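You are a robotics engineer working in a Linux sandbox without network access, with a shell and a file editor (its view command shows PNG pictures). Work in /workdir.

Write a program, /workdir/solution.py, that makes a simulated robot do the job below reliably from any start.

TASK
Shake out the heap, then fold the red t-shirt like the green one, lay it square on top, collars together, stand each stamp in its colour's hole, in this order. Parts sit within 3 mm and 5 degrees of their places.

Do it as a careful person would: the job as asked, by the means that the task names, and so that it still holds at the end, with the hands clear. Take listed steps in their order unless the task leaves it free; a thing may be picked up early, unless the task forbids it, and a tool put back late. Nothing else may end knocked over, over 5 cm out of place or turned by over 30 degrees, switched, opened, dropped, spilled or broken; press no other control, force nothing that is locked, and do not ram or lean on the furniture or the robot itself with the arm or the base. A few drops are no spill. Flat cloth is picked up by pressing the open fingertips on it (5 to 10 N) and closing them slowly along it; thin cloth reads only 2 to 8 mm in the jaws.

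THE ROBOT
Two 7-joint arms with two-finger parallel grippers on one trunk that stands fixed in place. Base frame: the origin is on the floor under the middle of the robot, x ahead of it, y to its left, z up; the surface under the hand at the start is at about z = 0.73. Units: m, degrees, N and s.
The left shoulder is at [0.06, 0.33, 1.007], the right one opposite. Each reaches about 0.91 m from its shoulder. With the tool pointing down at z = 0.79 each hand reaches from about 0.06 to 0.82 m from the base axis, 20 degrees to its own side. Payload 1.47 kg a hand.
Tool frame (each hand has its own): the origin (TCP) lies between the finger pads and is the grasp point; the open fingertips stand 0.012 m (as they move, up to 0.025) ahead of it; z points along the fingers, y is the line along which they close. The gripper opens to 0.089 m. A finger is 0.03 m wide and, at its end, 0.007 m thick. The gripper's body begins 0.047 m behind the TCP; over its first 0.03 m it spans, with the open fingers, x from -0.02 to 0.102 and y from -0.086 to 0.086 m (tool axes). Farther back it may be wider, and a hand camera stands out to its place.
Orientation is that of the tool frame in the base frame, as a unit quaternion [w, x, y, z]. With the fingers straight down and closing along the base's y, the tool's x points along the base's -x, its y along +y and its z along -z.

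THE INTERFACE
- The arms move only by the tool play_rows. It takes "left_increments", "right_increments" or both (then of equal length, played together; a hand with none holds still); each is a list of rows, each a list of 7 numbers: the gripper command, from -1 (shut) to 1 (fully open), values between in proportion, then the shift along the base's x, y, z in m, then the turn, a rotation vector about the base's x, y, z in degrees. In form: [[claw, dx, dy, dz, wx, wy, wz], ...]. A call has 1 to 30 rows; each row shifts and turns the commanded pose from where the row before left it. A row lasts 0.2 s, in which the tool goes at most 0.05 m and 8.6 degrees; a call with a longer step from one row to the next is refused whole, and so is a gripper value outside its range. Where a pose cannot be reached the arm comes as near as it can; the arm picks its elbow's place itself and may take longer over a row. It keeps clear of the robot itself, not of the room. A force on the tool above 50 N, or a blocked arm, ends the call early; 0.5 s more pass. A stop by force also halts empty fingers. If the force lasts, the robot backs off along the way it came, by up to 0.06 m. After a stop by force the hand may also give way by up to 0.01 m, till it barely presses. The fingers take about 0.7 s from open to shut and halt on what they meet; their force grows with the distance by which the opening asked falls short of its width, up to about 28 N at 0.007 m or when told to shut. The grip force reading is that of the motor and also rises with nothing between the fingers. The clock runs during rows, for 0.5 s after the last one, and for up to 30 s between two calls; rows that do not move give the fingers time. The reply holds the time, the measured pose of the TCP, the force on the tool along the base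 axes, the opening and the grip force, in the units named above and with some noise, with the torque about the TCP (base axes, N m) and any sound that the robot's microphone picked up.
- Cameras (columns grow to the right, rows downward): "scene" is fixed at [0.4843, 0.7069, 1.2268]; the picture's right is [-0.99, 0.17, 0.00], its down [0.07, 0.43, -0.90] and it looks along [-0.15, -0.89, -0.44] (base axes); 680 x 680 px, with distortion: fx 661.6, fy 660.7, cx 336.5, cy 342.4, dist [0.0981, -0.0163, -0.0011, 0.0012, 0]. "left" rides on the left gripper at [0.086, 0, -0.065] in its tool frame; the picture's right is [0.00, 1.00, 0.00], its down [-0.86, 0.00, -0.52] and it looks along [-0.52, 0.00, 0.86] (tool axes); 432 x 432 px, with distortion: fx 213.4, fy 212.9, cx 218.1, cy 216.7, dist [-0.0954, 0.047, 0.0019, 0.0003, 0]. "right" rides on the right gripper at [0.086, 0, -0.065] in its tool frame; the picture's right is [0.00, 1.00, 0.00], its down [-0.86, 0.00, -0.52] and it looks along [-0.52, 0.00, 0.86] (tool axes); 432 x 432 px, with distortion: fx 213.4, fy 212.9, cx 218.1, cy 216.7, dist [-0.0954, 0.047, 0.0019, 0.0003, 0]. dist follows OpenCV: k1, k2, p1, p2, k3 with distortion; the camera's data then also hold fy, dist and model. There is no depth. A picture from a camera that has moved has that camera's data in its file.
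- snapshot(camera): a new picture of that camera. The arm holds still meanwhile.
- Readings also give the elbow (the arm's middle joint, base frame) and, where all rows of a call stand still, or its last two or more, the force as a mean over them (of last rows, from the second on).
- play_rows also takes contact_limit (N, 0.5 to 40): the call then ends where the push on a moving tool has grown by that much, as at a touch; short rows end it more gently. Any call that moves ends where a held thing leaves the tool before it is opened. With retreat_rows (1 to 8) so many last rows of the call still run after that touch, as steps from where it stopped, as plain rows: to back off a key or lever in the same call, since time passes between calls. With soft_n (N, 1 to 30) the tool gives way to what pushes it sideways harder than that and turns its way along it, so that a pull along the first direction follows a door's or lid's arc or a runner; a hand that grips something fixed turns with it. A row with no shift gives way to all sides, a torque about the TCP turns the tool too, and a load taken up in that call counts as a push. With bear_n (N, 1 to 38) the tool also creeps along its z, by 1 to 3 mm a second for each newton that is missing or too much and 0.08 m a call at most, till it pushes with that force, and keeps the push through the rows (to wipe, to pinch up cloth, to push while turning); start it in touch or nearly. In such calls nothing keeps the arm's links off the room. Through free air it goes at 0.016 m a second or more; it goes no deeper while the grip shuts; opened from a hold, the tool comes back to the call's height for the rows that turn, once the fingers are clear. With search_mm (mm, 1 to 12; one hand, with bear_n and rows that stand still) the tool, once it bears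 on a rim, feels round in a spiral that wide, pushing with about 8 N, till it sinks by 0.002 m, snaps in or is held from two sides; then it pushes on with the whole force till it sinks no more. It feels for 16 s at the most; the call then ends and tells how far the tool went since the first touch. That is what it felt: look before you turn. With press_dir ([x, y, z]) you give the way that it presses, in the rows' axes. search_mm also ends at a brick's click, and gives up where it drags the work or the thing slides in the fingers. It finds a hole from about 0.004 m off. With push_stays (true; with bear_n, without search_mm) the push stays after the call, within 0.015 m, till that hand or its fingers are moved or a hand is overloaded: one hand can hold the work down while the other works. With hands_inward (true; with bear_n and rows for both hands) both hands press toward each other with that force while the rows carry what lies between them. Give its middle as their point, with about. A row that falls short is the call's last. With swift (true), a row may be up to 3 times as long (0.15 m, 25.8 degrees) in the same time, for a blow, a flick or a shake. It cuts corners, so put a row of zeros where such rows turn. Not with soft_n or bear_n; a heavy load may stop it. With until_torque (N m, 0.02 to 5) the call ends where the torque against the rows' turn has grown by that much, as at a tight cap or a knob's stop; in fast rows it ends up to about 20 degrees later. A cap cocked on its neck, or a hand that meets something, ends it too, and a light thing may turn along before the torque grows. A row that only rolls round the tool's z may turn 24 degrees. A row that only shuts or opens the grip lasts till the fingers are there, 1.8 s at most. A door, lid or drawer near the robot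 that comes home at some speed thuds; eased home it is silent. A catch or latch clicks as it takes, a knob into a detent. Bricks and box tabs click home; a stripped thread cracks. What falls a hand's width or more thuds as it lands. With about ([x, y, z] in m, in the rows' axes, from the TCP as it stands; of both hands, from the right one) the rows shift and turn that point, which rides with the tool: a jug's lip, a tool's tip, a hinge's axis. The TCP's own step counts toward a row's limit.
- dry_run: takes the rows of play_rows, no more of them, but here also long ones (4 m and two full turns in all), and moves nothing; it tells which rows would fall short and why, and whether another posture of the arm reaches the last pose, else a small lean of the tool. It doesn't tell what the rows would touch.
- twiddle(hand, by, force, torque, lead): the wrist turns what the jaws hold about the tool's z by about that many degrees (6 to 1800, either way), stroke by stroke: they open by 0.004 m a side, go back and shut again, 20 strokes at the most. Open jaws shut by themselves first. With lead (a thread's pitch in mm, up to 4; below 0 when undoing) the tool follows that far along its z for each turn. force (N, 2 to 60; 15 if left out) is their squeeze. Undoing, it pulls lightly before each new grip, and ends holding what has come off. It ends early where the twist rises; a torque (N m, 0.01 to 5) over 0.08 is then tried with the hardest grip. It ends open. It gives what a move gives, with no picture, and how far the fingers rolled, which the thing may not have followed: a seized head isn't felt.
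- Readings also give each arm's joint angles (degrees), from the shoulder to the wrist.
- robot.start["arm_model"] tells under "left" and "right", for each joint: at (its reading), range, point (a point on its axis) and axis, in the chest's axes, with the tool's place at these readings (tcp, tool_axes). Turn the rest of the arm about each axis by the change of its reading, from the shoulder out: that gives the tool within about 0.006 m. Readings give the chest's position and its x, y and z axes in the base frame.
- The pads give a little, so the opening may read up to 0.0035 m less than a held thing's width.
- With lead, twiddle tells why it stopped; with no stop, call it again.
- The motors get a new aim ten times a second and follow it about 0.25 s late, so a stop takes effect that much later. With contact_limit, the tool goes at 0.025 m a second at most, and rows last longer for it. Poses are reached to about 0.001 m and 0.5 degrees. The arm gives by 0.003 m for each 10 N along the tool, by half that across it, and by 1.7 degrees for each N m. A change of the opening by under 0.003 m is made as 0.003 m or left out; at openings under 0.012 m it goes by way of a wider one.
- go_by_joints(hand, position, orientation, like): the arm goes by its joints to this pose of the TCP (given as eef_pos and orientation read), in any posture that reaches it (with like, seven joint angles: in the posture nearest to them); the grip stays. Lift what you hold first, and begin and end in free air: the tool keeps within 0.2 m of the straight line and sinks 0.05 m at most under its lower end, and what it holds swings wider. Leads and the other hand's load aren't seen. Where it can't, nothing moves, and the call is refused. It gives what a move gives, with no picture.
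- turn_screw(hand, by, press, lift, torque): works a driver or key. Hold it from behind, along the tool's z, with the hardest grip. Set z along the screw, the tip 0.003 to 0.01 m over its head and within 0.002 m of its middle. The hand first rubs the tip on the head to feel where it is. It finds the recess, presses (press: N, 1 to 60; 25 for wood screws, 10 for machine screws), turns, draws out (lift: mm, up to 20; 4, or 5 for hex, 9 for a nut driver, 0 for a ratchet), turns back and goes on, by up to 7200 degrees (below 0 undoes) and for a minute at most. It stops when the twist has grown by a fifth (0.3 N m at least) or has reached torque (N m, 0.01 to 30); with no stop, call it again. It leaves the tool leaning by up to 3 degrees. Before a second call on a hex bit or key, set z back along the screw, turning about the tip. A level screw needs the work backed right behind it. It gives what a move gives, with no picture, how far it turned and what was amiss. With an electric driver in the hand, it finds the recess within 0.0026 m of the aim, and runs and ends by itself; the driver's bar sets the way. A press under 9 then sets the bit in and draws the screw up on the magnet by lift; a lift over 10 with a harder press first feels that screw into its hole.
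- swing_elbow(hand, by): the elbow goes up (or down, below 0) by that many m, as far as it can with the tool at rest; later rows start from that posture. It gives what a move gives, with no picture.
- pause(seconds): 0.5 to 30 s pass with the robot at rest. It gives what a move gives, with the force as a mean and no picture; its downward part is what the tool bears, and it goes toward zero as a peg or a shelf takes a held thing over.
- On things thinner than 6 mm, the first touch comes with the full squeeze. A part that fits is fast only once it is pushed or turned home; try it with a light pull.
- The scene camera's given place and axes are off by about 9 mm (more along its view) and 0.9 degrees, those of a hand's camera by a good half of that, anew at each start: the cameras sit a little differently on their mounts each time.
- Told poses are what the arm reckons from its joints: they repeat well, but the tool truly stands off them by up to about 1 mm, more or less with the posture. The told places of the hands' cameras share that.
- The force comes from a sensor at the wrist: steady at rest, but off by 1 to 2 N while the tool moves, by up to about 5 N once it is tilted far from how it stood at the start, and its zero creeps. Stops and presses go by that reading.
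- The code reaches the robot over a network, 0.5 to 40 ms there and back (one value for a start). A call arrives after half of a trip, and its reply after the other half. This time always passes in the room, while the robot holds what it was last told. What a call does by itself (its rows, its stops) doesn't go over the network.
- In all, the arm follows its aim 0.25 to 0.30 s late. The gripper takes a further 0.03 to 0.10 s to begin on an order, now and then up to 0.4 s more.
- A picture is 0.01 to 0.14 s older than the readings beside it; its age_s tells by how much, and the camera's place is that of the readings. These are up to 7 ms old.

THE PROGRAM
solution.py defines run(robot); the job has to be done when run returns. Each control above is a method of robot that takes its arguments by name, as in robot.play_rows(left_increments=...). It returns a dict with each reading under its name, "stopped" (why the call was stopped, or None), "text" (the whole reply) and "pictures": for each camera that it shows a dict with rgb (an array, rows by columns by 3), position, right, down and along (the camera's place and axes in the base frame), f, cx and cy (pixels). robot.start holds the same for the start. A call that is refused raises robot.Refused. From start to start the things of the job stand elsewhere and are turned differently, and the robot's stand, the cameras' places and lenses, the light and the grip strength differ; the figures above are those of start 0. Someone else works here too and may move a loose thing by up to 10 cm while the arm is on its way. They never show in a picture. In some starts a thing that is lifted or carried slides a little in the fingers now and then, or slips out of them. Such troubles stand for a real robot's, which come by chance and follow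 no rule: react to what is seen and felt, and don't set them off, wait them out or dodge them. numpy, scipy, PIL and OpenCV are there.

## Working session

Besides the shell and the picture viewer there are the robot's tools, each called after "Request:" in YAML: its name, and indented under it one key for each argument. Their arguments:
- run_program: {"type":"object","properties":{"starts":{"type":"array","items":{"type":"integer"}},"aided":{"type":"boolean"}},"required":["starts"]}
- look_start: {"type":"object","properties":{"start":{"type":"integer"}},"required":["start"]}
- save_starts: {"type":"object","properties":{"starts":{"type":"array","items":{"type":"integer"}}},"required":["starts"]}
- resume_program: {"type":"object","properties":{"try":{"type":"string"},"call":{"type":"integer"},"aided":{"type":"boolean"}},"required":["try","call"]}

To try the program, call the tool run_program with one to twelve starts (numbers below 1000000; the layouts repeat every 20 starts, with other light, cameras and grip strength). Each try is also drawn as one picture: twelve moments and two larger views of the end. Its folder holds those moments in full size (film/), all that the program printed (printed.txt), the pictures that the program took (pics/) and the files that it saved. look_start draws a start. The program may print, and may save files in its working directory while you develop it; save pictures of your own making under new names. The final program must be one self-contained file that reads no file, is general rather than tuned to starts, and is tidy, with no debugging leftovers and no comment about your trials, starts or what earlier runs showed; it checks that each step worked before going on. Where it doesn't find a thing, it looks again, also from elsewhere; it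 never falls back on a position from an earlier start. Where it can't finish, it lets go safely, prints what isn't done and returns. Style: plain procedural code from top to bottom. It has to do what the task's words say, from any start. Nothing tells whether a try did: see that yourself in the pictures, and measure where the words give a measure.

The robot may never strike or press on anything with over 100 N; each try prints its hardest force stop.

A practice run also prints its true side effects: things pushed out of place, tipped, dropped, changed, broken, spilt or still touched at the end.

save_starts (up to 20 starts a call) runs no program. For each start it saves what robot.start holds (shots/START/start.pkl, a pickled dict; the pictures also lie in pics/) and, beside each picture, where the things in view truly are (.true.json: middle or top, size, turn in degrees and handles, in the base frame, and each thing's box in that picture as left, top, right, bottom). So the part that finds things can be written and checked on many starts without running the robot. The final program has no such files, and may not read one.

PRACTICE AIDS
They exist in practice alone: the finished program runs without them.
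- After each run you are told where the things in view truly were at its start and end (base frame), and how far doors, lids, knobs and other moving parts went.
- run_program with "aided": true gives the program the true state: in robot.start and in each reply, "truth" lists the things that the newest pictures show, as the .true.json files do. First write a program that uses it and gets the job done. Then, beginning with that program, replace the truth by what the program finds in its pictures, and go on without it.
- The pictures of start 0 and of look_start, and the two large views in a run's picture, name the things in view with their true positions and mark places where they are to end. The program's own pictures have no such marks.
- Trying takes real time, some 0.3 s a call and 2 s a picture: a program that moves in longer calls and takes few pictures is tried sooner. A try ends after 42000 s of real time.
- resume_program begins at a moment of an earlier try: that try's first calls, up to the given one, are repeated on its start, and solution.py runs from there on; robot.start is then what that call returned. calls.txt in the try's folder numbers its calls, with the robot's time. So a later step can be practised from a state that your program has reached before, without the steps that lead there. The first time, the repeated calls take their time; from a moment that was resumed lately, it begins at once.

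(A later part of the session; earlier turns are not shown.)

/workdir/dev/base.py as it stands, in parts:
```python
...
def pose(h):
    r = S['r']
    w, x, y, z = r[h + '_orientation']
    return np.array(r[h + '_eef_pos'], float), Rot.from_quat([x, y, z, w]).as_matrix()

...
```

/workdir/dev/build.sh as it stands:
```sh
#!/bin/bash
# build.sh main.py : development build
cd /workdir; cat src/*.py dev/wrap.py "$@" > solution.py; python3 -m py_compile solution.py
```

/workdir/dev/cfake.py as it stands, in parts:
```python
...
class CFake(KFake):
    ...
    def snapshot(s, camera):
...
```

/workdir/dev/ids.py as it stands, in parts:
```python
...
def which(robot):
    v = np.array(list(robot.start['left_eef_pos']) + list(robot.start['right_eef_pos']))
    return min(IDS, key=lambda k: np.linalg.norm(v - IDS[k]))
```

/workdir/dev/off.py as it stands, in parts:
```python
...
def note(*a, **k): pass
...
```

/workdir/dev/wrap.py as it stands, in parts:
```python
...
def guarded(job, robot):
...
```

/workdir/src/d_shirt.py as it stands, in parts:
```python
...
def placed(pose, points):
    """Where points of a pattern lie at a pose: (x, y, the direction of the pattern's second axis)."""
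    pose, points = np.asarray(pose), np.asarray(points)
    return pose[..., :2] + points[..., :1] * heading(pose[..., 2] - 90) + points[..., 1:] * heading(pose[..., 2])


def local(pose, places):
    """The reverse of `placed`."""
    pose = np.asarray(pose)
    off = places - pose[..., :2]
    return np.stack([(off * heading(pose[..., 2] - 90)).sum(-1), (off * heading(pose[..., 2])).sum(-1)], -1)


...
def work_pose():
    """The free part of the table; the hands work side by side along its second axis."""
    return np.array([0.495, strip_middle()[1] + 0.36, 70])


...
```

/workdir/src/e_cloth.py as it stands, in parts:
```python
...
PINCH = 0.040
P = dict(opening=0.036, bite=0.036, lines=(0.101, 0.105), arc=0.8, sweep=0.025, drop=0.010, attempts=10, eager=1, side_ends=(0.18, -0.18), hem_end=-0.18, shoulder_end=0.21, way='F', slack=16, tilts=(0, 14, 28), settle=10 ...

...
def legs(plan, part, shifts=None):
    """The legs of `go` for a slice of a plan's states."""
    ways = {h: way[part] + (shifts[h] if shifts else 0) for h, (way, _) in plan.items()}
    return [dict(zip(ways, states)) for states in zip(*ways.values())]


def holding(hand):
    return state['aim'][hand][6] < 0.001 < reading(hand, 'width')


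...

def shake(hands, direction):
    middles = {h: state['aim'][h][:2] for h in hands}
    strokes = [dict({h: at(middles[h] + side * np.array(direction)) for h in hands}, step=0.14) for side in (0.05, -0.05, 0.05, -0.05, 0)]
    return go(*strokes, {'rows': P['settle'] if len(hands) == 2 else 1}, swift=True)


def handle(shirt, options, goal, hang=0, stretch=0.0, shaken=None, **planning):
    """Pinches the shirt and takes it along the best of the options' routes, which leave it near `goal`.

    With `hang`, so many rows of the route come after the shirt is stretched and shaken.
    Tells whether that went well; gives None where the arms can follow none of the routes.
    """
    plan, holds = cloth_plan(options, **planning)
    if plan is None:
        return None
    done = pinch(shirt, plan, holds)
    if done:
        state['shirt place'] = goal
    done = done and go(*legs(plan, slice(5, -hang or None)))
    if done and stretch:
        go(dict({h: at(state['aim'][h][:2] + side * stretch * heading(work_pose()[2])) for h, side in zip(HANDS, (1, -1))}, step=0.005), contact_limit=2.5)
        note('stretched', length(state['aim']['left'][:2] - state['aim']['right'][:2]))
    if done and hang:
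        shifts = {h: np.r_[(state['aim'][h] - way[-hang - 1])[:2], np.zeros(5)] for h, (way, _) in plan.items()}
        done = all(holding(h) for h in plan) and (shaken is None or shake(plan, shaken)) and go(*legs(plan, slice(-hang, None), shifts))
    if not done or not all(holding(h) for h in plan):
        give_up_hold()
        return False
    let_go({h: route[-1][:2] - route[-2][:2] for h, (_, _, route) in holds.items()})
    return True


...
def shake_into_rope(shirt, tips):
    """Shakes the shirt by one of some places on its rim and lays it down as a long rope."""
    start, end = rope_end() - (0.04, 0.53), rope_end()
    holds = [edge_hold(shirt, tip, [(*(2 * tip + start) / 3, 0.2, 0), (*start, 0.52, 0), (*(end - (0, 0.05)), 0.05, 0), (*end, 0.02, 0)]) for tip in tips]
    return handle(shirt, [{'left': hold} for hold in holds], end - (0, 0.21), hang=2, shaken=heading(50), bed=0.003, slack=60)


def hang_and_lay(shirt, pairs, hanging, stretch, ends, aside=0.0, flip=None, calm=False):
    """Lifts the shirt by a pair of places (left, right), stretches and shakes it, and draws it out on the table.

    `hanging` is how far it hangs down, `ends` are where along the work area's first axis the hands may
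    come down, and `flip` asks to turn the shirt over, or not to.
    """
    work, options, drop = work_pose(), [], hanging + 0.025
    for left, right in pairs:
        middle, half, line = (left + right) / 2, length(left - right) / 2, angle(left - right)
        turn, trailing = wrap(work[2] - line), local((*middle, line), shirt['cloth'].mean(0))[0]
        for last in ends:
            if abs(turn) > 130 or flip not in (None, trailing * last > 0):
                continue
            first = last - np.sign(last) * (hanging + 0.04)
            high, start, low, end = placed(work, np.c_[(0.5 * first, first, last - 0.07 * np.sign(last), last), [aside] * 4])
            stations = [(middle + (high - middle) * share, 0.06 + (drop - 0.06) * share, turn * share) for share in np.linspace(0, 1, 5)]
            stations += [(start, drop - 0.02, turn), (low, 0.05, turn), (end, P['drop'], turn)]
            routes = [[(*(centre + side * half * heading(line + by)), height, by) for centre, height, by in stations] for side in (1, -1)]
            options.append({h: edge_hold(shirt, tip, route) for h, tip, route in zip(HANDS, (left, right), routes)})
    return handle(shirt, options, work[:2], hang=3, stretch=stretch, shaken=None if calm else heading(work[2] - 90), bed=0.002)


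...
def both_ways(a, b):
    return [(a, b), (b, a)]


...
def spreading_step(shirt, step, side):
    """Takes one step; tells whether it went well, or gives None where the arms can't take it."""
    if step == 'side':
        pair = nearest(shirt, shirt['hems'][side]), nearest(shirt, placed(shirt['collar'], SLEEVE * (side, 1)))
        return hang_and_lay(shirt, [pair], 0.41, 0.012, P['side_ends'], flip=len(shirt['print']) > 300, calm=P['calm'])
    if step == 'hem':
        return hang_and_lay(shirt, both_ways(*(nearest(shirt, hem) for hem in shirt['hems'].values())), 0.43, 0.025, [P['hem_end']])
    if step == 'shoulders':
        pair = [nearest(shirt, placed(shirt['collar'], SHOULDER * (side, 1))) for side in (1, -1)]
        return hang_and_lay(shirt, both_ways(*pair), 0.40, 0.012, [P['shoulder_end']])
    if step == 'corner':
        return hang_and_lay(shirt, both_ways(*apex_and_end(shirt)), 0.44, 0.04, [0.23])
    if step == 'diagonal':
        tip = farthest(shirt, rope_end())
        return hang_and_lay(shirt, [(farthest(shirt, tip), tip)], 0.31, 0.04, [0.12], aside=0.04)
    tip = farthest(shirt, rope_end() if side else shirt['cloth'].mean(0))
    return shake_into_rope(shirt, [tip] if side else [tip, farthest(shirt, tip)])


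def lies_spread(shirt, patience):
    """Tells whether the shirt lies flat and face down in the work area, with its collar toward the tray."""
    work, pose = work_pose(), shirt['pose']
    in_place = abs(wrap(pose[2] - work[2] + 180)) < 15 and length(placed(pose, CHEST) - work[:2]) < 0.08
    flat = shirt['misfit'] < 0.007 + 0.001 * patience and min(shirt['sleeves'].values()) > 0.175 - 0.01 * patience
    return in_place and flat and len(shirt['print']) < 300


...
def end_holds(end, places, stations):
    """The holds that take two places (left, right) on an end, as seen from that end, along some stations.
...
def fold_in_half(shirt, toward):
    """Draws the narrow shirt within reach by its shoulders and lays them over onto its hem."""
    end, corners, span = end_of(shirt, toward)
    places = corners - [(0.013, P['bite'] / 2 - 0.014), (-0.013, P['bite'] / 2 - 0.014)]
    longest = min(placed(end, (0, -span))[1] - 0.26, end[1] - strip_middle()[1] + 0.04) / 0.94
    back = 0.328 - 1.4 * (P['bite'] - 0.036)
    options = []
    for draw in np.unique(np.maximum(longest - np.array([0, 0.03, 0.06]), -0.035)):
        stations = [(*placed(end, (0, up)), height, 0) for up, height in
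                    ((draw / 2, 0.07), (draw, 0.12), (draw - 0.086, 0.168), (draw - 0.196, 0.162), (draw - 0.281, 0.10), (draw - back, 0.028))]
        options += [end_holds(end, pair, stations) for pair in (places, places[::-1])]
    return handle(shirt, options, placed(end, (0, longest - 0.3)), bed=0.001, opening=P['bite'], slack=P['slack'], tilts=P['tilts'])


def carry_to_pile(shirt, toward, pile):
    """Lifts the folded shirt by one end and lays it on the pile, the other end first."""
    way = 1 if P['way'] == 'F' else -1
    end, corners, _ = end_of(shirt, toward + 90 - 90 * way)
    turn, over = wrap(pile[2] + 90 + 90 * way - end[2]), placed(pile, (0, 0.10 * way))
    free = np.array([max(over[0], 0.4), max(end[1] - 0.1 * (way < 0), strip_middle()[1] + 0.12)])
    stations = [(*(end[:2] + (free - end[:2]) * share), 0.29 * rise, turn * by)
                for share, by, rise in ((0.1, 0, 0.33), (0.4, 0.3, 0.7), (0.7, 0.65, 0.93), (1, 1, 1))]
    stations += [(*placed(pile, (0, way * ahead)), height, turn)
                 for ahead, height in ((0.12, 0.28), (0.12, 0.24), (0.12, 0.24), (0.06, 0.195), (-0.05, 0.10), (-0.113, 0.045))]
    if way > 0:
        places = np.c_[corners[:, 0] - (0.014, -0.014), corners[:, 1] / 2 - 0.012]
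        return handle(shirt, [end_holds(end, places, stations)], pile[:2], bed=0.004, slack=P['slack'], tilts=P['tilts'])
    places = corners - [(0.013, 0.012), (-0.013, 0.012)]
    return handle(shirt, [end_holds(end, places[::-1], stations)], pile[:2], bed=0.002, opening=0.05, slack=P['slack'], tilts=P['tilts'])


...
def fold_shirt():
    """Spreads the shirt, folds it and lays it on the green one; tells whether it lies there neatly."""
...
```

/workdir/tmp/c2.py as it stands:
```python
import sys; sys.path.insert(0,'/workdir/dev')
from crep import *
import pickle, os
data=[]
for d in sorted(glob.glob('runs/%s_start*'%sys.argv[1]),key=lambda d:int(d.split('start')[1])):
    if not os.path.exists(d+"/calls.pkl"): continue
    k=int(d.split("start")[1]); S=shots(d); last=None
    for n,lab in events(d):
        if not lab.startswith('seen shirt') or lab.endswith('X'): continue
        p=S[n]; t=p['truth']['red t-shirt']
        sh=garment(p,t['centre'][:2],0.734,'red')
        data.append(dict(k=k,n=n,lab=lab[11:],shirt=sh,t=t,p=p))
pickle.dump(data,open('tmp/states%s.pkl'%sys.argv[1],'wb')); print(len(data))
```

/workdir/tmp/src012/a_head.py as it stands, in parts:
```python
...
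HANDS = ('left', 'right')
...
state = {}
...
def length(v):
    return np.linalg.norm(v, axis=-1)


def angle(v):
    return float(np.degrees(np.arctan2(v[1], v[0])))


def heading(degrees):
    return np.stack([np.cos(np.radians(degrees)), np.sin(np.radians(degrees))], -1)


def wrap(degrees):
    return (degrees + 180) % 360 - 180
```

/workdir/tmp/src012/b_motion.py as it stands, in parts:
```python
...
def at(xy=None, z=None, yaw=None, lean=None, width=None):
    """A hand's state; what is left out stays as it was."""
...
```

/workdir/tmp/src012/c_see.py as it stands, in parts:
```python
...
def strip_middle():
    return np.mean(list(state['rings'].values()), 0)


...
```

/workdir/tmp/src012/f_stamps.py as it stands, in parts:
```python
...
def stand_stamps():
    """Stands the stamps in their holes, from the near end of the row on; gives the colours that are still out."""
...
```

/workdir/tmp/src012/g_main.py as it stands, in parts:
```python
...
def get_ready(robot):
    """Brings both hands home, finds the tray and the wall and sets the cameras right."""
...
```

```bash
cd /workdir; python3 - <<'EOF'
f='src/e_cloth.py'; s=open(f).read()
a=s.index("    longest = min("); b=s.index("def carry_to_pile")
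s=s[:a]+'''    draw = max(min(placed(end, (0, -span))[1] - 0.26, end[1] - strip_middle()[1] + 0.04) / 0.94, -0.035)
    back = 0.328 - 1.4 * (P['bite'] - 0.036)
    stations = [(*placed(end, (0, up)), height, 0) for up, height in
                ((draw / 2, 0.07), (draw, 0.12), (draw - 0.086, 0.168), (draw - 0.196, 0.162), (draw - 0.281, 0.10), (draw - back, 0.028))]
    options = [end_holds(end, pair, stations) for pair in both_ways(*places)]
    note('HALF', end, corners.ravel(), span, draw)
    return handle(shirt, options, placed(end, (0, draw - 0.275)), bed=0.001, opening=P['bite'], slack=P['slack'], tilts=P['tilts'])


'''+s[b:]
a=s.index("def shake(hands"); b=s.index("def handle")
s=s[:a]+'''def across_hands():
    return angle(state['aim']['left'][:2] - state['aim']['right'][:2])


def shake(hands):
    direction = heading(across_hands() - 90 if len(hands) == 2 else 50)
    strokes = [dict({h: at(state['aim'][h][:2] + side * direction) for h in hands}, step=0.14) for side in (0.05, -0.05, 0.05, -0.05, 0)]
    return go(*strokes, {'rows': P['settle'] if len(hands) == 2 else 1}, swift=True)


'''+s[b:]
s=s.replace("stretch=0.0, shaken=None, **planning","stretch=0.0, shaken=False, **planning")
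s=s.replace("side * stretch * heading(work_pose()[2])","side * stretch * heading(across_hands())")
s=s.replace("(shaken is None or shake(plan, shaken))","(not shaken or shake(plan))")
s=s.replace("shaken=heading(50)","shaken=True").replace("shaken=None if calm else heading(work[2] - 90)","shaken=not calm")
a=s.index("    work, options, drop = work_pose()"); b=s.index("            first = last")
s=s[:a]+'''    options, drop = [], hanging + 0.025
    for left, right in pairs:
        middle, half, line = (left + right) / 2, length(left - right) / 2, angle(left - right)
        trailing = local((*middle, line), shirt['cloth'].mean(0))[0]
        for last, skew in ends:
            work = work_pose() + (0, 0, skew)
            turn = wrap(work[2] - line)
            if abs(turn) > 130 or flip not in (None, trailing * last > 0):
                continue
'''+s[b:]
s=s.replace("handle(shirt, options, work[:2], hang=3","handle(shirt, options, work_pose()[:2], hang=3")
s=s.replace("side_ends=(0.18, -0.18)","side_ends=((0.18, 0), (-0.175, -8))")
s=s.replace("[P['hem_end']])","[(-0.175, 0)], calm=P['calm'] > 1)").replace("[P['shoulder_end']]","[(0.22, 0)]").replace("0.04, [0.23])","0.04, [(0.24, 0)])").replace("0.04, [0.12], aside","0.04, [(0.135, 0)], aside")
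s=s.replace(" hem_end=-0.18, shoulder_end=0.21,","")
s=s.replace("abs(wrap(pose[2] - work[2] + 180)) < 15","abs(wrap(pose[2] - work[2] + 183)) < 14")
open(f,'w').write(s)
EOF
cat > dev/film.py <<'EOF'
def peek(tag, *cameras):
    for camera in cameras or ('scene',):
        note('PEEK', tag)
        state['robot'].snapshot(camera=camera)
_let_go, _go, _shake, _carry, _see, _pile = let_go, go, shake, carry_to_pile, see_shirt, see_pile
def let_go(onward):
    peek('held')
    _let_go(onward)
def shake(hands):
    done = _shake(hands)
    peek('hang')
    return done
def go(*legs, **options):
    if state.get('film') and len(legs) > 4 and all(holding(h) for h in HANDS):
        cuts = [0] + [c for c in state['film'] if c < len(legs)] + [len(legs)]
        for a, b in zip(cuts, cuts[1:]):
            if not _go(*legs[a:b], **options):
                return False
            if b < len(legs):
                peek('way', 'scene', 'left')
        return True
    return _go(*legs, **options)
def carry_to_pile(*a):
    state['film'] = (6,)
    done = _carry(*a)
    state['film'] = None
    return done
def truth():
    t = state['robot'].truth.get('red t-shirt')
    note('TRUE', t and {k: v for k, v in t.items() if k not in ('name', 'box')})
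def see_shirt():
    shirt = _see()
    note('SEEN', 'shirt'); truth()
    return shirt
def see_pile(tint):
    pile = _pile(tint)
    note('SEEN', tint); truth()
    return pile
EOF
cat > dev/m_full.py <<'EOF'
LANES = [0, 1, 2, 3, 5, 6, 7, 8, 9, 10, 13, 18]
def job(robot):
    k = which(robot)
    i = LANES.index(k) if k in LANES else k
    P.update(way='FC'[i % 2], calm=(0, 1, 2)[i // 2 % 3], bite=(0.036, 0.046)[i // 6 % 2], attempts=10)
    note('P', P)
    if get_ready(robot):
        done = fold_shirt()
        print('shirt', done)
        if done:
            print('missing', stand_stamps())
def run(robot):
    guarded(job, robot)
EOF
(P="dict(way='F')" OMP_NUM_THREADS=1 python3 dev/cfake.py 0 1 > tmp/o1.txt 2>&1 &  P="dict(way='C',bite=0.046,calm=2)" OMP_NUM_THREADS=1 python3 dev/cfake.py 13 2 0.29 0.10 -20 > tmp/o2.txt 2>&1; wait); cut -c1-200 tmp/o1.txt tmp/o2.txt
```

```text
SHIRT 0  area 0.0429 print 283 [  0.3404   0.3572 321.    ] misfit 1.0 hems [] collar False sleeves 0.1641 -0.0023
option 0.0114 0.0542
option 0.0435 0.089
STEP rope True 0
SHIRT 1 rope area 0.0526 print 431 [ 0.5225  0.1416 92.    ] misfit 1.0 hems [] collar False sleeves -0.0045 0.1635
option 0.0502 0.0871
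STEP rope True 1
SHIRT 2 rope area 0.0628 print 0 [  0.495    0.1398 436.    ] misfit 1.0 hems [] collar False sleeves 0.0975 0.1644
option 0.0187 0.1048
stretched 0.4641
STEP diagonal True 0
SHIRT 3 diagonal area 0.0945 print 0 [  0.7285   0.0575 126.    ] misfit 1.0 hems [] collar False sleeves 0.2254 0.2411
option 0.0181 0.1064
option -0.0467 -0.0136
stretched 0.31
STEP corner True 0
SHIRT 4 corner area 0.1147 print 1635 [  0.7305   0.3899 230.    ] misfit 1.0 hems [-1] collar True sleeves 0.2024 0.2271
option 0.0196 0.1061
option -0.0419 -0.0038
stretched 0.2696
STEP shoulders True 0
SHIRT 5 shoulders area 0.1511 print 0 [  0.3589   0.2915 -20.488 ] misfit 0.002577177 hems [1, -1] collar True sleeves 0.2436 0.2449
option -0.0084 0.078
stretched 0.3564
   !! [0.098 0.029 0.205 0.03 ] ['shake', 'handle', 'hang_and_lay'] [0.6556 0.3448 1.1918] [0.4895 0.0295 1.1912] [[-20.   2.  18.  85.   2.  70.  20.]] [[44.  9. -4. 73. -0. 84. 92.]]
   !! [ 0.1   -0.007  0.268  0.   ] ['go_home', 'let_go', 'handle'] [0.4269 0.4368 0.9892] [ 0.391  -0.0678  1.    ] [[-52. -21.  32. 131.  12.  68.  -4.]] [[ 50. -10. -11. 122.  -2.  68.  92.]]
STEP side True 1
SHIRT 6 side area 0.15 print 0 [   0.5702    0.4133 -112.8479] misfit 0.0011777617 hems [1, -1] collar True sleeves 0.245 0.2435
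option -0.0002 0.0865
STEP fold True 1
REFIT [   0.5702    0.4133 -112.8479] [   0.5747    0.4131 -113.8479] 0.00068042544 [   0.5762    0.4098 -113.8479] 0.0007679286
FOLDED 1 True [   0.5782    0.4086 -114.1636] (array([  0.5516,   0.1834, 246.7242]), array([0.3486, 0.4432])) [0.2668 0.2624 0.2629 0.2965 0.3482 0.2387]
option 0.0235 0.1127
STEP fold True -1
FOLDED -1 True [   0.5782    0.4086 -114.1636] (array([  0.4868,   0.2122, 247.7965]), array([0.2083, 0.4439])) [0.2039 0.2046 0.2057 0.2046 0.2061 0.2065]
option 0.0127 0.0605
option -0.0607 -0.0039
STEP half True
FOLDED 0 True (array([  0.4566,   0.1152, 246.9032]), array([0.2335, 0.2063])) [0.2114 0.208  0.2222 0.2235 0.2072 0.2046] 1551
PILE (array([ 0.3675, -0.268 ,  0.    ]), array([0.176, 0.218]))
option 0.0165 0.0669
STEP pile True
LAID True (array([ 0.3516, -0.2671, -1.2873]), array([0.1942, 0.2122]))
cloth s 82 robot s 355 real 46 worst [ 0.0144 -0.0118  0.0139] 0.03047189035105949
SHIRT 0  area 0.1498 print 0 [  0.2889   0.1005 -19.8673] misfit 0.0011139358 hems [1, -1] collar True sleeves 0.2453 0.2437
option 0.0398 0.1309
stretched 0.349
STEP side True 1
SHIRT 1 side area 0.1503 print 0 [   0.5702    0.2131 -112.8946] misfit 0.0013013348 hems [1, -1] collar True sleeves 0.2448 0.2429
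option 0.0634 0.1313
STEP fold True 1
REFIT [   0.5702    0.2131 -112.8946] [   0.5747    0.2119 -113.8946] 0.00061193795 [   0.5752    0.2096 -113.8946] 0.00072820723
FOLDED 1 True [   0.5782    0.2074 -114.3897] (array([  0.5495,  -0.0161, 246.5519]), array([0.3461, 0.4422])) [0.2636 0.2644 0.2634 0.2973 0.3438 0.2403]
option 0.0535 0.1333
STEP fold True -1
FOLDED -1 True [   0.5782    0.2074 -114.3897] (array([  0.4877,   0.0138, 252.1811]), array([0.226 , 0.4432])) [0.2024 0.2207 0.217  0.2068 0.2063 0.205 ]
option 0.0379 0.1132
option 0.0009 0.0519
STEP half True
FOLDED 0 True (array([  0.5023,   0.1116, 254.0546]), array([0.2637, 0.2255])) [0.2    0.2181 0.2203 0.242  0.2602 0.2297] 1413
PILE (array([ 0.3665, -0.468 ,  0.    ]), array([0.176, 0.216]))
option 0.0001 0.0096
STEP pile True
LAID True (array([ 0.3307, -0.4311,  2.0214]), array([0.2618, 0.2711]))
cloth s 31 robot s 176 real 21 worst [0.0366 0.0109 0.0007] 0.0010523305727853228
```

```bash
cd /workdir; dev/build.sh dev/ids.py dev/film.py dev/m_full.py; cp -r src tmp/src013
```

```text
(no output)
```

Request:
run_program:
  starts: [0,1,2,3,5,6,7,8,9,10,13,18]
  aided: true

```text
start 0: the program ran to its end; ended at 693 s after 353 calls; force stops 0; side effects: none; picture: runs/013_start0/film.png
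truly, at the start (base frame, m): red t-shirt middle [0.429, 0.168, 0.758], its own corners (two of the hem, then the upper outer ends) [[0.465, 0.223, 0.732], [0.373, 0.222, 0.732], [0.338, 0.201, 0.731], [0.52, 0.186, 0.731]], the middle of its top edge [0.379, 0.08, 0.732], 20% lying open; red peg stamp middle [0.68, -0.219, 0.758], turned -70.0 degrees; orange peg stamp middle [0.627, -0.098, 0.758], turned -68.0 degrees; yellow peg stamp middle [0.665, -0.285, 0.758], turned -101.0 degrees; green peg stamp middle [0.601, -0.187, 0.758], turned -107.0 degrees; blue peg stamp middle [0.586, -0.362, 0.758], turned -116.0 degrees; purple peg stamp middle [0.552, -0.259, 0.758], turned -94.0 degrees; folded green t-shirt middle [0.367, -0.268, 0.744], turned -91.0 degrees; gift tray middle [0.367, -0.245, 0.742], turned -90.0 degrees
truly, at the end (base frame, m): red t-shirt middle [0.341, -0.257, 0.766], its own corners (two of the hem, then the upper outer ends) [[0.445, -0.201, 0.764], [0.442, -0.3, 0.765], [0.311, -0.352, 0.761], [0.358, -0.208, 0.763]], the middle of its top edge [0.449, -0.257, 0.762], 29% lying open; red peg stamp middle [0.475, -0.12, 0.762], turned -85.0 degrees; orange peg stamp middle [0.429, -0.12, 0.762], turned -83.0 degrees; yellow peg stamp middle [0.383, -0.119, 0.762], turned -147.0 degrees; green peg stamp middle [0.337, -0.119, 0.762], turned -138.0 degrees; blue peg stamp middle [0.291, -0.119, 0.762], turned -176.0 degrees; purple peg stamp middle [0.246, -0.118, 0.762], turned -168.0 degrees; folded green t-shirt middle [0.36, -0.26, 0.744], turned -92.0 degrees; gift tray middle [0.36, -0.236, 0.742], turned -90.0 degrees
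shirt True
missing []

start 1: the program ran to its end; ended at 427 s after 231 calls; force stops 1, the hardest at 58 N; side effects: none; picture: runs/013_start1/film.png
truly, at the start (base frame, m): red t-shirt middle [0.419, 0.15, 0.758], its own corners (two of the hem, then the upper outer ends) [[0.406, 0.085, 0.732], [0.491, 0.122, 0.732], [0.515, 0.154, 0.731], [0.341, 0.099, 0.731]], the middle of its top edge [0.431, 0.251, 0.732], 20% lying open; red peg stamp middle [0.674, -0.138, 0.758], turned -116.0 degrees; orange peg stamp middle [0.596, -0.18, 0.758], turned -115.0 degrees; yellow peg stamp middle [0.611, -0.41, 0.758], turned -53.0 degrees; green peg stamp middle [0.647, -0.181, 0.758], turned -102.0 degrees; blue peg stamp middle [0.67, -0.327, 0.758], turned -118.0 degrees; purple peg stamp middle [0.574, -0.279, 0.758], turned -124.0 degrees; folded green t-shirt middle [0.367, -0.268, 0.744], turned -91.0 degrees; gift tray middle [0.367, -0.245, 0.742], turned -90.0 degrees
truly, at the end (base frame, m): red t-shirt middle [0.464, 0.202, 0.737], its own corners (two of the hem, then the upper outer ends) [[0.5, 0.427, 0.74], [0.574, 0.393, 0.744], [0.389, 0.117, 0.751], [0.41, 0.084, 0.745]], the middle of its top edge [0.406, 0.022, 0.733], 53% lying open; red peg stamp middle [0.674, -0.138, 0.758], turned -116.0 degrees; orange peg stamp middle [0.596, -0.18, 0.758], turned -115.0 degrees; yellow peg stamp middle [0.611, -0.41, 0.758], turned -53.0 degrees; green peg stamp middle [0.647, -0.181, 0.758], turned -102.0 degrees; blue peg stamp middle [0.67, -0.327, 0.758], turned -118.0 degrees; purple peg stamp middle [0.574, -0.279, 0.758], turned -124.0 degrees; folded green t-shirt middle [0.367, -0.268, 0.744], turned -91.0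 degrees; gift tray middle [0.367, -0.245, 0.742], turned -90.0 degrees
shirt False

start 2: the program ran to its end; ended at 423 s after 218 calls; force stops 0; side effects: none; picture: runs/013_start2/film.png
truly, at the start (base frame, m): red t-shirt middle [0.431, 0.154, 0.758], its own corners (two of the hem, then the upper outer ends) [[0.489, 0.124, 0.732], [0.478, 0.215, 0.732], [0.454, 0.248, 0.731], [0.458, 0.065, 0.731]], the middle of its top edge [0.337, 0.194, 0.732], 20% lying open; red peg stamp middle [0.644, -0.242, 0.758], turned -57.0 degrees; orange peg stamp middle [0.686, -0.157, 0.758], turned -102.0 degrees; yellow peg stamp middle [0.659, -0.292, 0.758], turned -124.0 degrees; green peg stamp middle [0.598, -0.227, 0.758], turned -54.0 degrees; blue peg stamp middle [0.578, -0.345, 0.758], turned -60.0 degrees; purple peg stamp middle [0.608, -0.128, 0.758], turned -67.0 degrees; folded green t-shirt middle [0.367, -0.268, 0.744], turned -91.0 degrees; gift tray middle [0.367, -0.245, 0.742], turned -90.0 degrees
truly, at the end (base frame, m): red t-shirt middle [0.459, 0.202, 0.734], its own corners (two of the hem, then the upper outer ends) [[0.38, 0.45, 0.732], [0.68, 0.355, 0.742], [0.655, 0.023, 0.742], [0.212, 0.173, 0.738]], the middle of its top edge [0.402, 0.029, 0.732], 94% lying open; red peg stamp middle [0.644, -0.242, 0.758], turned -57.0 degrees; orange peg stamp middle [0.686, -0.157, 0.758], turned -102.0 degrees; yellow peg stamp middle [0.659, -0.292, 0.758], turned -124.0 degrees; green peg stamp middle [0.598, -0.227, 0.758], turned -54.0 degrees; blue peg stamp middle [0.578, -0.345, 0.758], turned -60.0 degrees; purple peg stamp middle [0.608, -0.128, 0.758], turned -67.0 degrees; folded green t-shirt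 middle [0.367, -0.268, 0.744], turned -91.0 degrees; gift tray middle [0.367, -0.245, 0.742], turned -90.0 degrees
shirt False

start 3: the program ran to its end; ended at 619 s after 336 calls; force stops 0; side effects: none; picture: runs/013_start3/film.png
truly, at the start (base frame, m): red t-shirt middle [0.426, 0.15, 0.758], its own corners (two of the hem, then the upper outer ends) [[0.455, 0.091, 0.732], [0.5, 0.171, 0.732], [0.5, 0.211, 0.731], [0.394, 0.062, 0.731]], the middle of its top edge [0.375, 0.238, 0.732], 20% lying open; red peg stamp middle [0.61, -0.211, 0.758], turned -121.0 degrees; orange peg stamp middle [0.632, -0.151, 0.758], turned -101.0 degrees; yellow peg stamp middle [0.666, -0.366, 0.758], turned -96.0 degrees; green peg stamp middle [0.634, -0.105, 0.758], turned -56.0 degrees; blue peg stamp middle [0.66, -0.218, 0.758], turned -57.0 degrees; purple peg stamp middle [0.549, -0.267, 0.758], turned -120.0 degrees; folded green t-shirt middle [0.367, -0.268, 0.744], turned -91.0 degrees; gift tray middle [0.367, -0.245, 0.742], turned -90.0 degrees
truly, at the end (base frame, m): red t-shirt middle [0.37, -0.275, 0.769], its own corners (two of the hem, then the upper outer ends) [[0.465, -0.233, 0.767], [0.469, -0.295, 0.768], [0.335, -0.307, 0.771], [0.361, -0.294, 0.768]], the middle of its top edge [0.481, -0.275, 0.758], 28% lying open; red peg stamp middle [0.477, -0.127, 0.762], turned -136.0 degrees; orange peg stamp middle [0.432, -0.127, 0.762], turned -115.0 degrees; yellow peg stamp middle [0.386, -0.127, 0.762], turned -142.0 degrees; green peg stamp middle [0.34, -0.128, 0.762], turned 34.0 degrees; blue peg stamp middle [0.294, -0.128, 0.762], turned -11.0 degrees; purple peg stamp middle [0.247, -0.129, 0.762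], turned 166.0 degrees; folded green t-shirt middle [0.365, -0.268, 0.744], turned -91.0 degrees; gift tray middle [0.364, -0.245, 0.742], turned -89.0 degrees
shirt True
missing []

start 5: the program ran to its end; ended at 601 s after 318 calls; force stops 1, the hardest at 61 N; side effects: none; picture: runs/013_start5/film.png
truly, at the start (base frame, m): red t-shirt middle [0.438, 0.165, 0.757], its own corners (two of the hem, then the upper outer ends) [[0.446, 0.172, 0.731], [0.389, 0.158, 0.731], [0.35, 0.149, 0.732], [0.527, 0.186, 0.731]], the middle of its top edge [0.338, 0.204, 0.733], 24% lying open; red peg stamp middle [0.622, -0.308, 0.758], turned -60.0 degrees; orange peg stamp middle [0.607, -0.135, 0.758], turned -109.0 degrees; yellow peg stamp middle [0.672, -0.285, 0.758], turned -65.0 degrees; green peg stamp middle [0.663, -0.197, 0.758], turned -120.0 degrees; blue peg stamp middle [0.659, -0.378, 0.758], turned -113.0 degrees; purple peg stamp middle [0.618, -0.256, 0.758], turned -79.0 degrees; folded green t-shirt middle [0.367, -0.268, 0.744], turned -91.0 degrees; gift tray middle [0.367, -0.245, 0.742], turned -90.0 degrees
truly, at the end (base frame, m): red t-shirt middle [0.524, 0.121, 0.744], its own corners (two of the hem, then the upper outer ends) [[0.513, 0.225, 0.741], [0.586, 0.189, 0.736], [0.562, 0.112, 0.755], [0.443, 0.13, 0.74]], the middle of its top edge [0.565, 0.22, 0.752], 29% lying open; red peg stamp middle [0.622, -0.308, 0.758], turned -60.0 degrees; orange peg stamp middle [0.607, -0.135, 0.758], turned -109.0 degrees; yellow peg stamp middle [0.672, -0.285, 0.758], turned -65.0 degrees; green peg stamp middle [0.663, -0.197, 0.758], turned -120.0 degrees; blue peg stamp middle [0.659, -0.378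, 0.758], turned -113.0 degrees; purple peg stamp middle [0.618, -0.256, 0.758], turned -79.0 degrees; folded green t-shirt middle [0.367, -0.268, 0.744], turned -91.0 degrees; gift tray middle [0.367, -0.245, 0.742], turned -90.0 degrees
shirt None

start 6: the program ran to its end; ended at 1918 s after 1110 calls; force stops 0; side effects: none; picture: runs/013_start6/film.png
truly, at the start (base frame, m): red t-shirt middle [0.413, 0.166, 0.758], its own corners (two of the hem, then the upper outer ends) [[0.356, 0.199, 0.732], [0.364, 0.107, 0.732], [0.387, 0.074, 0.731], [0.39, 0.256, 0.731]], the middle of its top edge [0.505, 0.122, 0.732], 20% lying open; red peg stamp middle [0.667, -0.193, 0.758], turned -106.0 degrees; orange peg stamp middle [0.581, -0.105, 0.758], turned -109.0 degrees; yellow peg stamp middle [0.623, -0.354, 0.758], turned -78.0 degrees; green peg stamp middle [0.642, -0.127, 0.758], turned -74.0 degrees; blue peg stamp middle [0.581, -0.297, 0.758], turned -112.0 degrees; purple peg stamp middle [0.543, -0.234, 0.758], turned -88.0 degrees; folded green t-shirt middle [0.367, -0.268, 0.744], turned -91.0 degrees; gift tray middle [0.367, -0.245, 0.742], turned -90.0 degrees
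truly, at the end (base frame, m): red t-shirt middle [0.341, -0.249, 0.766], its own corners (two of the hem, then the upper outer ends) [[0.272, -0.107, 0.763], [0.37, -0.183, 0.761], [0.371, -0.288, 0.756], [0.377, -0.239, 0.762]], the middle of its top edge [0.483, -0.265, 0.756], 39% lying open; red peg stamp middle [0.482, -0.127, 0.762], turned -121.0 degrees; orange peg stamp middle [0.436, -0.127, 0.762], turned -124.0 degrees; yellow peg stamp middle [0.389, -0.127, 0.762], turned -123.0 degrees; green peg stamp middle [0.343, -0.127, 0.762], turned -119.0 degrees; blue peg stamp middle [0.575, -0.292, 0.758], turned -110.0 degrees; purple peg stamp middle [0.536, -0.234, 0.758], turned -85.0 degrees; folded green t-shirt middle [0.367, -0.268, 0.744], turned -91.0 degrees; gift tray middle [0.367, -0.244, 0.742], turned -90.0 degrees
shirt True
missing ['purple', 'blue']

start 7: the program ran to its end; ended at 699 s after 360 calls; force stops 0; side effects: none; picture: runs/013_start7/film.png
truly, at the start (base frame, m): red t-shirt middle [0.431, 0.166, 0.758], its own corners (two of the hem, then the upper outer ends) [[0.484, 0.204, 0.732], [0.398, 0.235, 0.732], [0.358, 0.228, 0.731], [0.523, 0.15, 0.731]], the middle of its top edge [0.353, 0.1, 0.732], 21% lying open; red peg stamp middle [0.677, -0.247, 0.758], turned -53.0 degrees; orange peg stamp middle [0.597, -0.192, 0.758], turned -81.0 degrees; yellow peg stamp middle [0.675, -0.404, 0.758], turned -92.0 degrees; green peg stamp middle [0.639, -0.139, 0.758], turned -73.0 degrees; blue peg stamp middle [0.599, -0.241, 0.758], turned -107.0 degrees; purple peg stamp middle [0.552, -0.252, 0.758], turned -68.0 degrees; folded green t-shirt middle [0.367, -0.268, 0.744], turned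 -91.0 degrees; gift tray middle [0.367, -0.245, 0.742], turned -90.0 degrees
truly, at the end (base frame, m): red t-shirt middle [0.337, -0.276, 0.767], its own corners (two of the hem, then the upper outer ends) [[0.423, -0.238, 0.766], [0.415, -0.335, 0.769], [0.364, -0.26, 0.769], [0.392, -0.305, 0.769]], the middle of its top edge [0.456, -0.262, 0.756], 30% lying open; red peg stamp middle [0.463, -0.127, 0.762], turned -66.0 degrees; orange peg stamp middle [0.418, -0.129, 0.762], turned -109.0 degrees; yellow peg stamp middle [0.372, -0.13, 0.762], turned 171.0 degrees; green peg stamp middle [0.326, -0.132, 0.762], turned -101.0 degrees; blue peg stamp middle [0.28, -0.132, 0.762], turned -166.0 degrees; purple peg stamp middle [0.234, -0.134, 0.762], turned -111.0 degrees; folded green t-shirt middle [0.354, -0.271, 0.744], turned -89.0 degrees; gift tray middle [0.353, -0.248, 0.742], turned -88.0 degrees
shirt True
missing []

start 8: the program ran to its end; ended at 1638 s after 850 calls; force stops 0; side effects: none; picture: runs/013_start8/film.png
truly, at the start (base frame, m): red t-shirt middle [0.416, 0.151, 0.758], its own corners (two of the hem, then the upper outer ends) [[0.384, 0.094, 0.732], [0.475, 0.103, 0.732], [0.509, 0.126, 0.731], [0.326, 0.127, 0.731]], the middle of its top edge [0.459, 0.244, 0.732], 20% lying open; red peg stamp middle [0.597, -0.263, 0.758], turned -87.0 degrees; orange peg stamp middle [0.609, -0.105, 0.758], turned -119.0 degrees; yellow peg stamp middle [0.623, -0.386, 0.758], turned -82.0 degrees; green peg stamp middle [0.667, -0.226, 0.758], turned -109.0 degrees; blue peg stamp middle [0.558, -0.274, 0.758], turned -92.0 degrees; purple peg stamp middle [0.567, -0.17, 0.758], turned -63.0 degrees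; folded green t-shirt middle [0.367, -0.268, 0.744], turned -91.0 degrees; gift tray middle [0.367, -0.245, 0.742], turned -90.0 degrees
truly, at the end (base frame, m): red t-shirt middle [0.321, -0.253, 0.763], its own corners (two of the hem, then the upper outer ends) [[0.223, -0.1, 0.767], [0.34, -0.195, 0.759], [0.366, -0.29, 0.756], [0.362, -0.28, 0.756]], the middle of its top edge [0.462, -0.269, 0.756], 39% lying open; red peg stamp middle [0.485, -0.132, 0.762], turned -102.0 degrees; orange peg stamp middle [0.438, -0.131, 0.762], turned -133.0 degrees; yellow peg stamp middle [0.393, -0.131, 0.762], turned -127.0 degrees; green peg stamp middle [0.347, -0.13, 0.762], turned -155.0 degrees; blue peg stamp middle [0.301, -0.131, 0.762], turned -81.0 degrees; purple peg stamp middle [0.571, -0.176, 0.758], turned -49.0 degrees; folded green t-shirt middle [0.369, -0.271, 0.744], turned -92.0 degrees; gift tray middle [0.369, -0.247, 0.742], turned -90.0 degrees
shirt True
missing ['purple']

start 9: the program ran to its end; ended at 752 s after 401 calls; force stops 0; side effects: none; picture: runs/013_start9/film.png
truly, at the start (base frame, m): red t-shirt middle [0.429, 0.168, 0.758], its own corners (two of the hem, then the upper outer ends) [[0.464, 0.223, 0.732], [0.373, 0.221, 0.732], [0.338, 0.2, 0.731], [0.52, 0.187, 0.731]], the middle of its top edge [0.38, 0.079, 0.732], 20% lying open; red peg stamp middle [0.649, -0.256, 0.758], turned -62.0 degrees; orange peg stamp middle [0.613, -0.182, 0.758], turned -95.0 degrees; yellow peg stamp middle [0.549, -0.263, 0.758], turned -68.0 degrees; green peg stamp middle [0.602, -0.138, 0.758], turned -70.0 degrees; blue peg stamp middle [0.659, -0.38, 0.758], turned -50.0 degrees; purple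 peg stamp middle [0.561, -0.19, 0.758], turned -109.0 degrees; folded green t-shirt middle [0.367, -0.268, 0.744], turned -91.0 degrees; gift tray middle [0.367, -0.245, 0.742], turned -90.0 degrees
truly, at the end (base frame, m): red t-shirt middle [0.361, -0.267, 0.767], its own corners (two of the hem, then the upper outer ends) [[0.457, -0.221, 0.763], [0.443, -0.359, 0.761], [0.424, -0.288, 0.76], [0.39, -0.245, 0.76]], the middle of its top edge [0.469, -0.239, 0.758], 31% lying open; red peg stamp middle [0.483, -0.128, 0.762], turned -77.0 degrees; orange peg stamp middle [0.437, -0.128, 0.762], turned -110.0 degrees; yellow peg stamp middle [0.392, -0.128, 0.762], turned -99.0 degrees; green peg stamp middle [0.346, -0.128, 0.762], turned 13.0 degrees; blue peg stamp middle [0.299, -0.128, 0.762], turned -39.0 degrees; purple peg stamp middle [0.254, -0.128, 0.762], turned -154.0 degrees; folded green t-shirt middle [0.368, -0.269, 0.744], turned -92.0 degrees; gift tray middle [0.368, -0.245, 0.742], turned -90.0 degrees
shirt True
missing []

start 10: the program ran to its end; ended at 356 s after 190 calls; force stops 0; side effects: none; picture: runs/013_start10/film.png
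truly, at the start (base frame, m): red t-shirt middle [0.414, 0.167, 0.758], its own corners (two of the hem, then the upper outer ends) [[0.358, 0.202, 0.732], [0.361, 0.111, 0.732], [0.382, 0.076, 0.731], [0.395, 0.258, 0.731]], the middle of its top edge [0.503, 0.118, 0.732], 20% lying open; red peg stamp middle [0.613, -0.223, 0.758], turned -87.0 degrees; orange peg stamp middle [0.685, -0.152, 0.758], turned -106.0 degrees; yellow peg stamp middle [0.673, -0.377, 0.758], turned -90.0 degrees; green peg stamp middle [0.63, -0.156, 0.758], turned -74.0 degrees; blue peg stamp middle [0.55, -0.313, 0.758], turned -58.0 degrees; purple peg stamp middle [0.571, -0.189, 0.758], turned -102.0 degrees; folded green t-shirt middle [0.367, -0.268, 0.744], turned -91.0 degrees; gift tray middle [0.367, -0.245, 0.742], turned -90.0 degrees
truly, at the end (base frame, m): red t-shirt middle [0.544, 0.195, 0.738], its own corners (two of the hem, then the upper outer ends) [[0.616, 0.415, 0.746], [0.673, 0.37, 0.744], [0.482, 0.085, 0.745], [0.531, 0.089, 0.744]], the middle of its top edge [0.447, 0.02, 0.732], 54% lying open; red peg stamp middle [0.613, -0.223, 0.758], turned -87.0 degrees; orange peg stamp middle [0.685, -0.152, 0.758], turned -106.0 degrees; yellow peg stamp middle [0.673, -0.377, 0.758], turned -90.0 degrees; green peg stamp middle [0.63, -0.156, 0.758], turned -74.0 degrees; blue peg stamp middle [0.55, -0.313, 0.758], turned -58.0 degrees; purple peg stamp middle [0.571, -0.189, 0.758], turned -102.0 degrees; folded green t-shirt middle [0.367, -0.268, 0.744], turned -91.0 degrees; gift tray middle [0.367, -0.245, 0.742], turned -90.0 degrees
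shirt False

start 13: the program ran to its end; ended at 505 s after 255 calls; force stops 0; side effects: none; picture: runs/013_start13/film.png
truly, at the start (base frame, m): red t-shirt middle [0.438, -0.047, 0.757], its own corners (two of the hem, then the upper outer ends) [[0.448, -0.047, 0.731], [0.396, -0.02, 0.731], [0.361, -0.001, 0.732], [0.519, -0.09, 0.731]], the middle of its top edge [0.388, 0.048, 0.733], 25% lying open; red peg stamp middle [0.674, -0.532, 0.758], turned -102.0 degrees; orange peg stamp middle [0.596, -0.331, 0.758], turned -73.0 degrees; yellow peg stamp middle [0.571, -0.586, 0.758], turned -121.0 degrees; green peg stamp middle [0.662, -0.432, 0.758], turned -88.0 degrees; blue peg stamp middle [0.549, -0.486, 0.758], turned -53.0 degrees; purple peg stamp middle [0.597, -0.478, 0.758], turned -76.0 degrees; folded green t-shirt middle [0.368, -0.468, 0.744], turned -91.0 degrees; gift tray middle [0.367, -0.445, 0.742], turned -90.0 degrees
truly, at the end (base frame, m): red t-shirt middle [0.455, 0.039, 0.736], its own corners (two of the hem, then the upper outer ends) [[0.411, 0.283, 0.732], [0.56, 0.203, 0.732], [0.668, -0.1, 0.741], [0.208, -0.02, 0.733]], the middle of its top edge [0.417, -0.141, 0.732], 88% lying open; orange peg stamp middle [0.596, -0.331, 0.758], turned -73.0 degrees; yellow peg stamp middle [0.571, -0.586, 0.758], turned -121.0 degrees; green peg stamp middle [0.662, -0.432, 0.758], turned -88.0 degrees; blue peg stamp middle [0.549, -0.486, 0.758], turned -53.0 degrees; purple peg stamp middle [0.597, -0.478, 0.758], turned -76.0 degrees; gift tray middle [0.367, -0.445, 0.742], turned -90.0 degrees
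shirt False

start 18: the program ran to its end; ended at 772 s after 391 calls; force stops 0; side effects: none; picture: runs/013_start18/film.png
truly, at the start (base frame, m): red t-shirt middle [0.426, 0.15, 0.758], its own corners (two of the hem, then the upper outer ends) [[0.459, 0.093, 0.732], [0.499, 0.176, 0.732], [0.496, 0.217, 0.731], [0.401, 0.061, 0.731]], the middle of its top edge [0.369, 0.235, 0.732], 20% lying open; red peg stamp middle [0.678, -0.279, 0.758], turned -129.0 degrees; orange peg stamp middle [0.626, -0.157, 0.758], turned -128.0 degrees; yellow peg stamp middle [0.621, -0.348, 0.758], turned -96.0 degrees; green peg stamp middle [0.57, -0.12, 0.758], turned -58.0 degrees; blue peg stamp middle [0.682, -0.19, 0.758], turned -84.0 degrees; purple peg stamp middle [0.635, -0.095, 0.758], turned -75.0 degrees; folded green t-shirt middle [0.367, -0.268, 0.744], turned -91.0 degrees; gift tray middle [0.367, -0.245, 0.742], turned -90.0 degrees
truly, at the end (base frame, m): red t-shirt middle [0.352, -0.278, 0.767], its own corners (two of the hem, then the upper outer ends) [[0.224, -0.377, 0.755], [0.438, -0.318, 0.765], [0.4, -0.304, 0.757], [0.403, -0.26, 0.756]], the middle of its top edge [0.467, -0.258, 0.756], 34% lying open; red peg stamp middle [0.478, -0.121, 0.762], turned -145.0 degrees; orange peg stamp middle [0.432, -0.12, 0.762], turned -144.0 degrees; yellow peg stamp middle [0.386, -0.12, 0.762], turned -145.0 degrees; green peg stamp middle [0.341, -0.12, 0.762], turned -88.0 degrees; blue peg stamp middle [0.295, -0.119, 0.762], turned -145.0 degrees; purple peg stamp middle [0.249, -0.119, 0.762], turned -123.0 degrees; folded green t-shirt middle [0.363, -0.261, 0.744], turned -92.0 degrees; gift tray middle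 [0.363, -0.237, 0.742], turned -90.0 degrees
shirt True
missing []
```

```bash
cd /workdir; python3 tmp/c2.py 013; python3 dev/crep.py 013 165 0 12 0 1 2 3 5 6 7 8 9 10 13 18
```

```text
117
```

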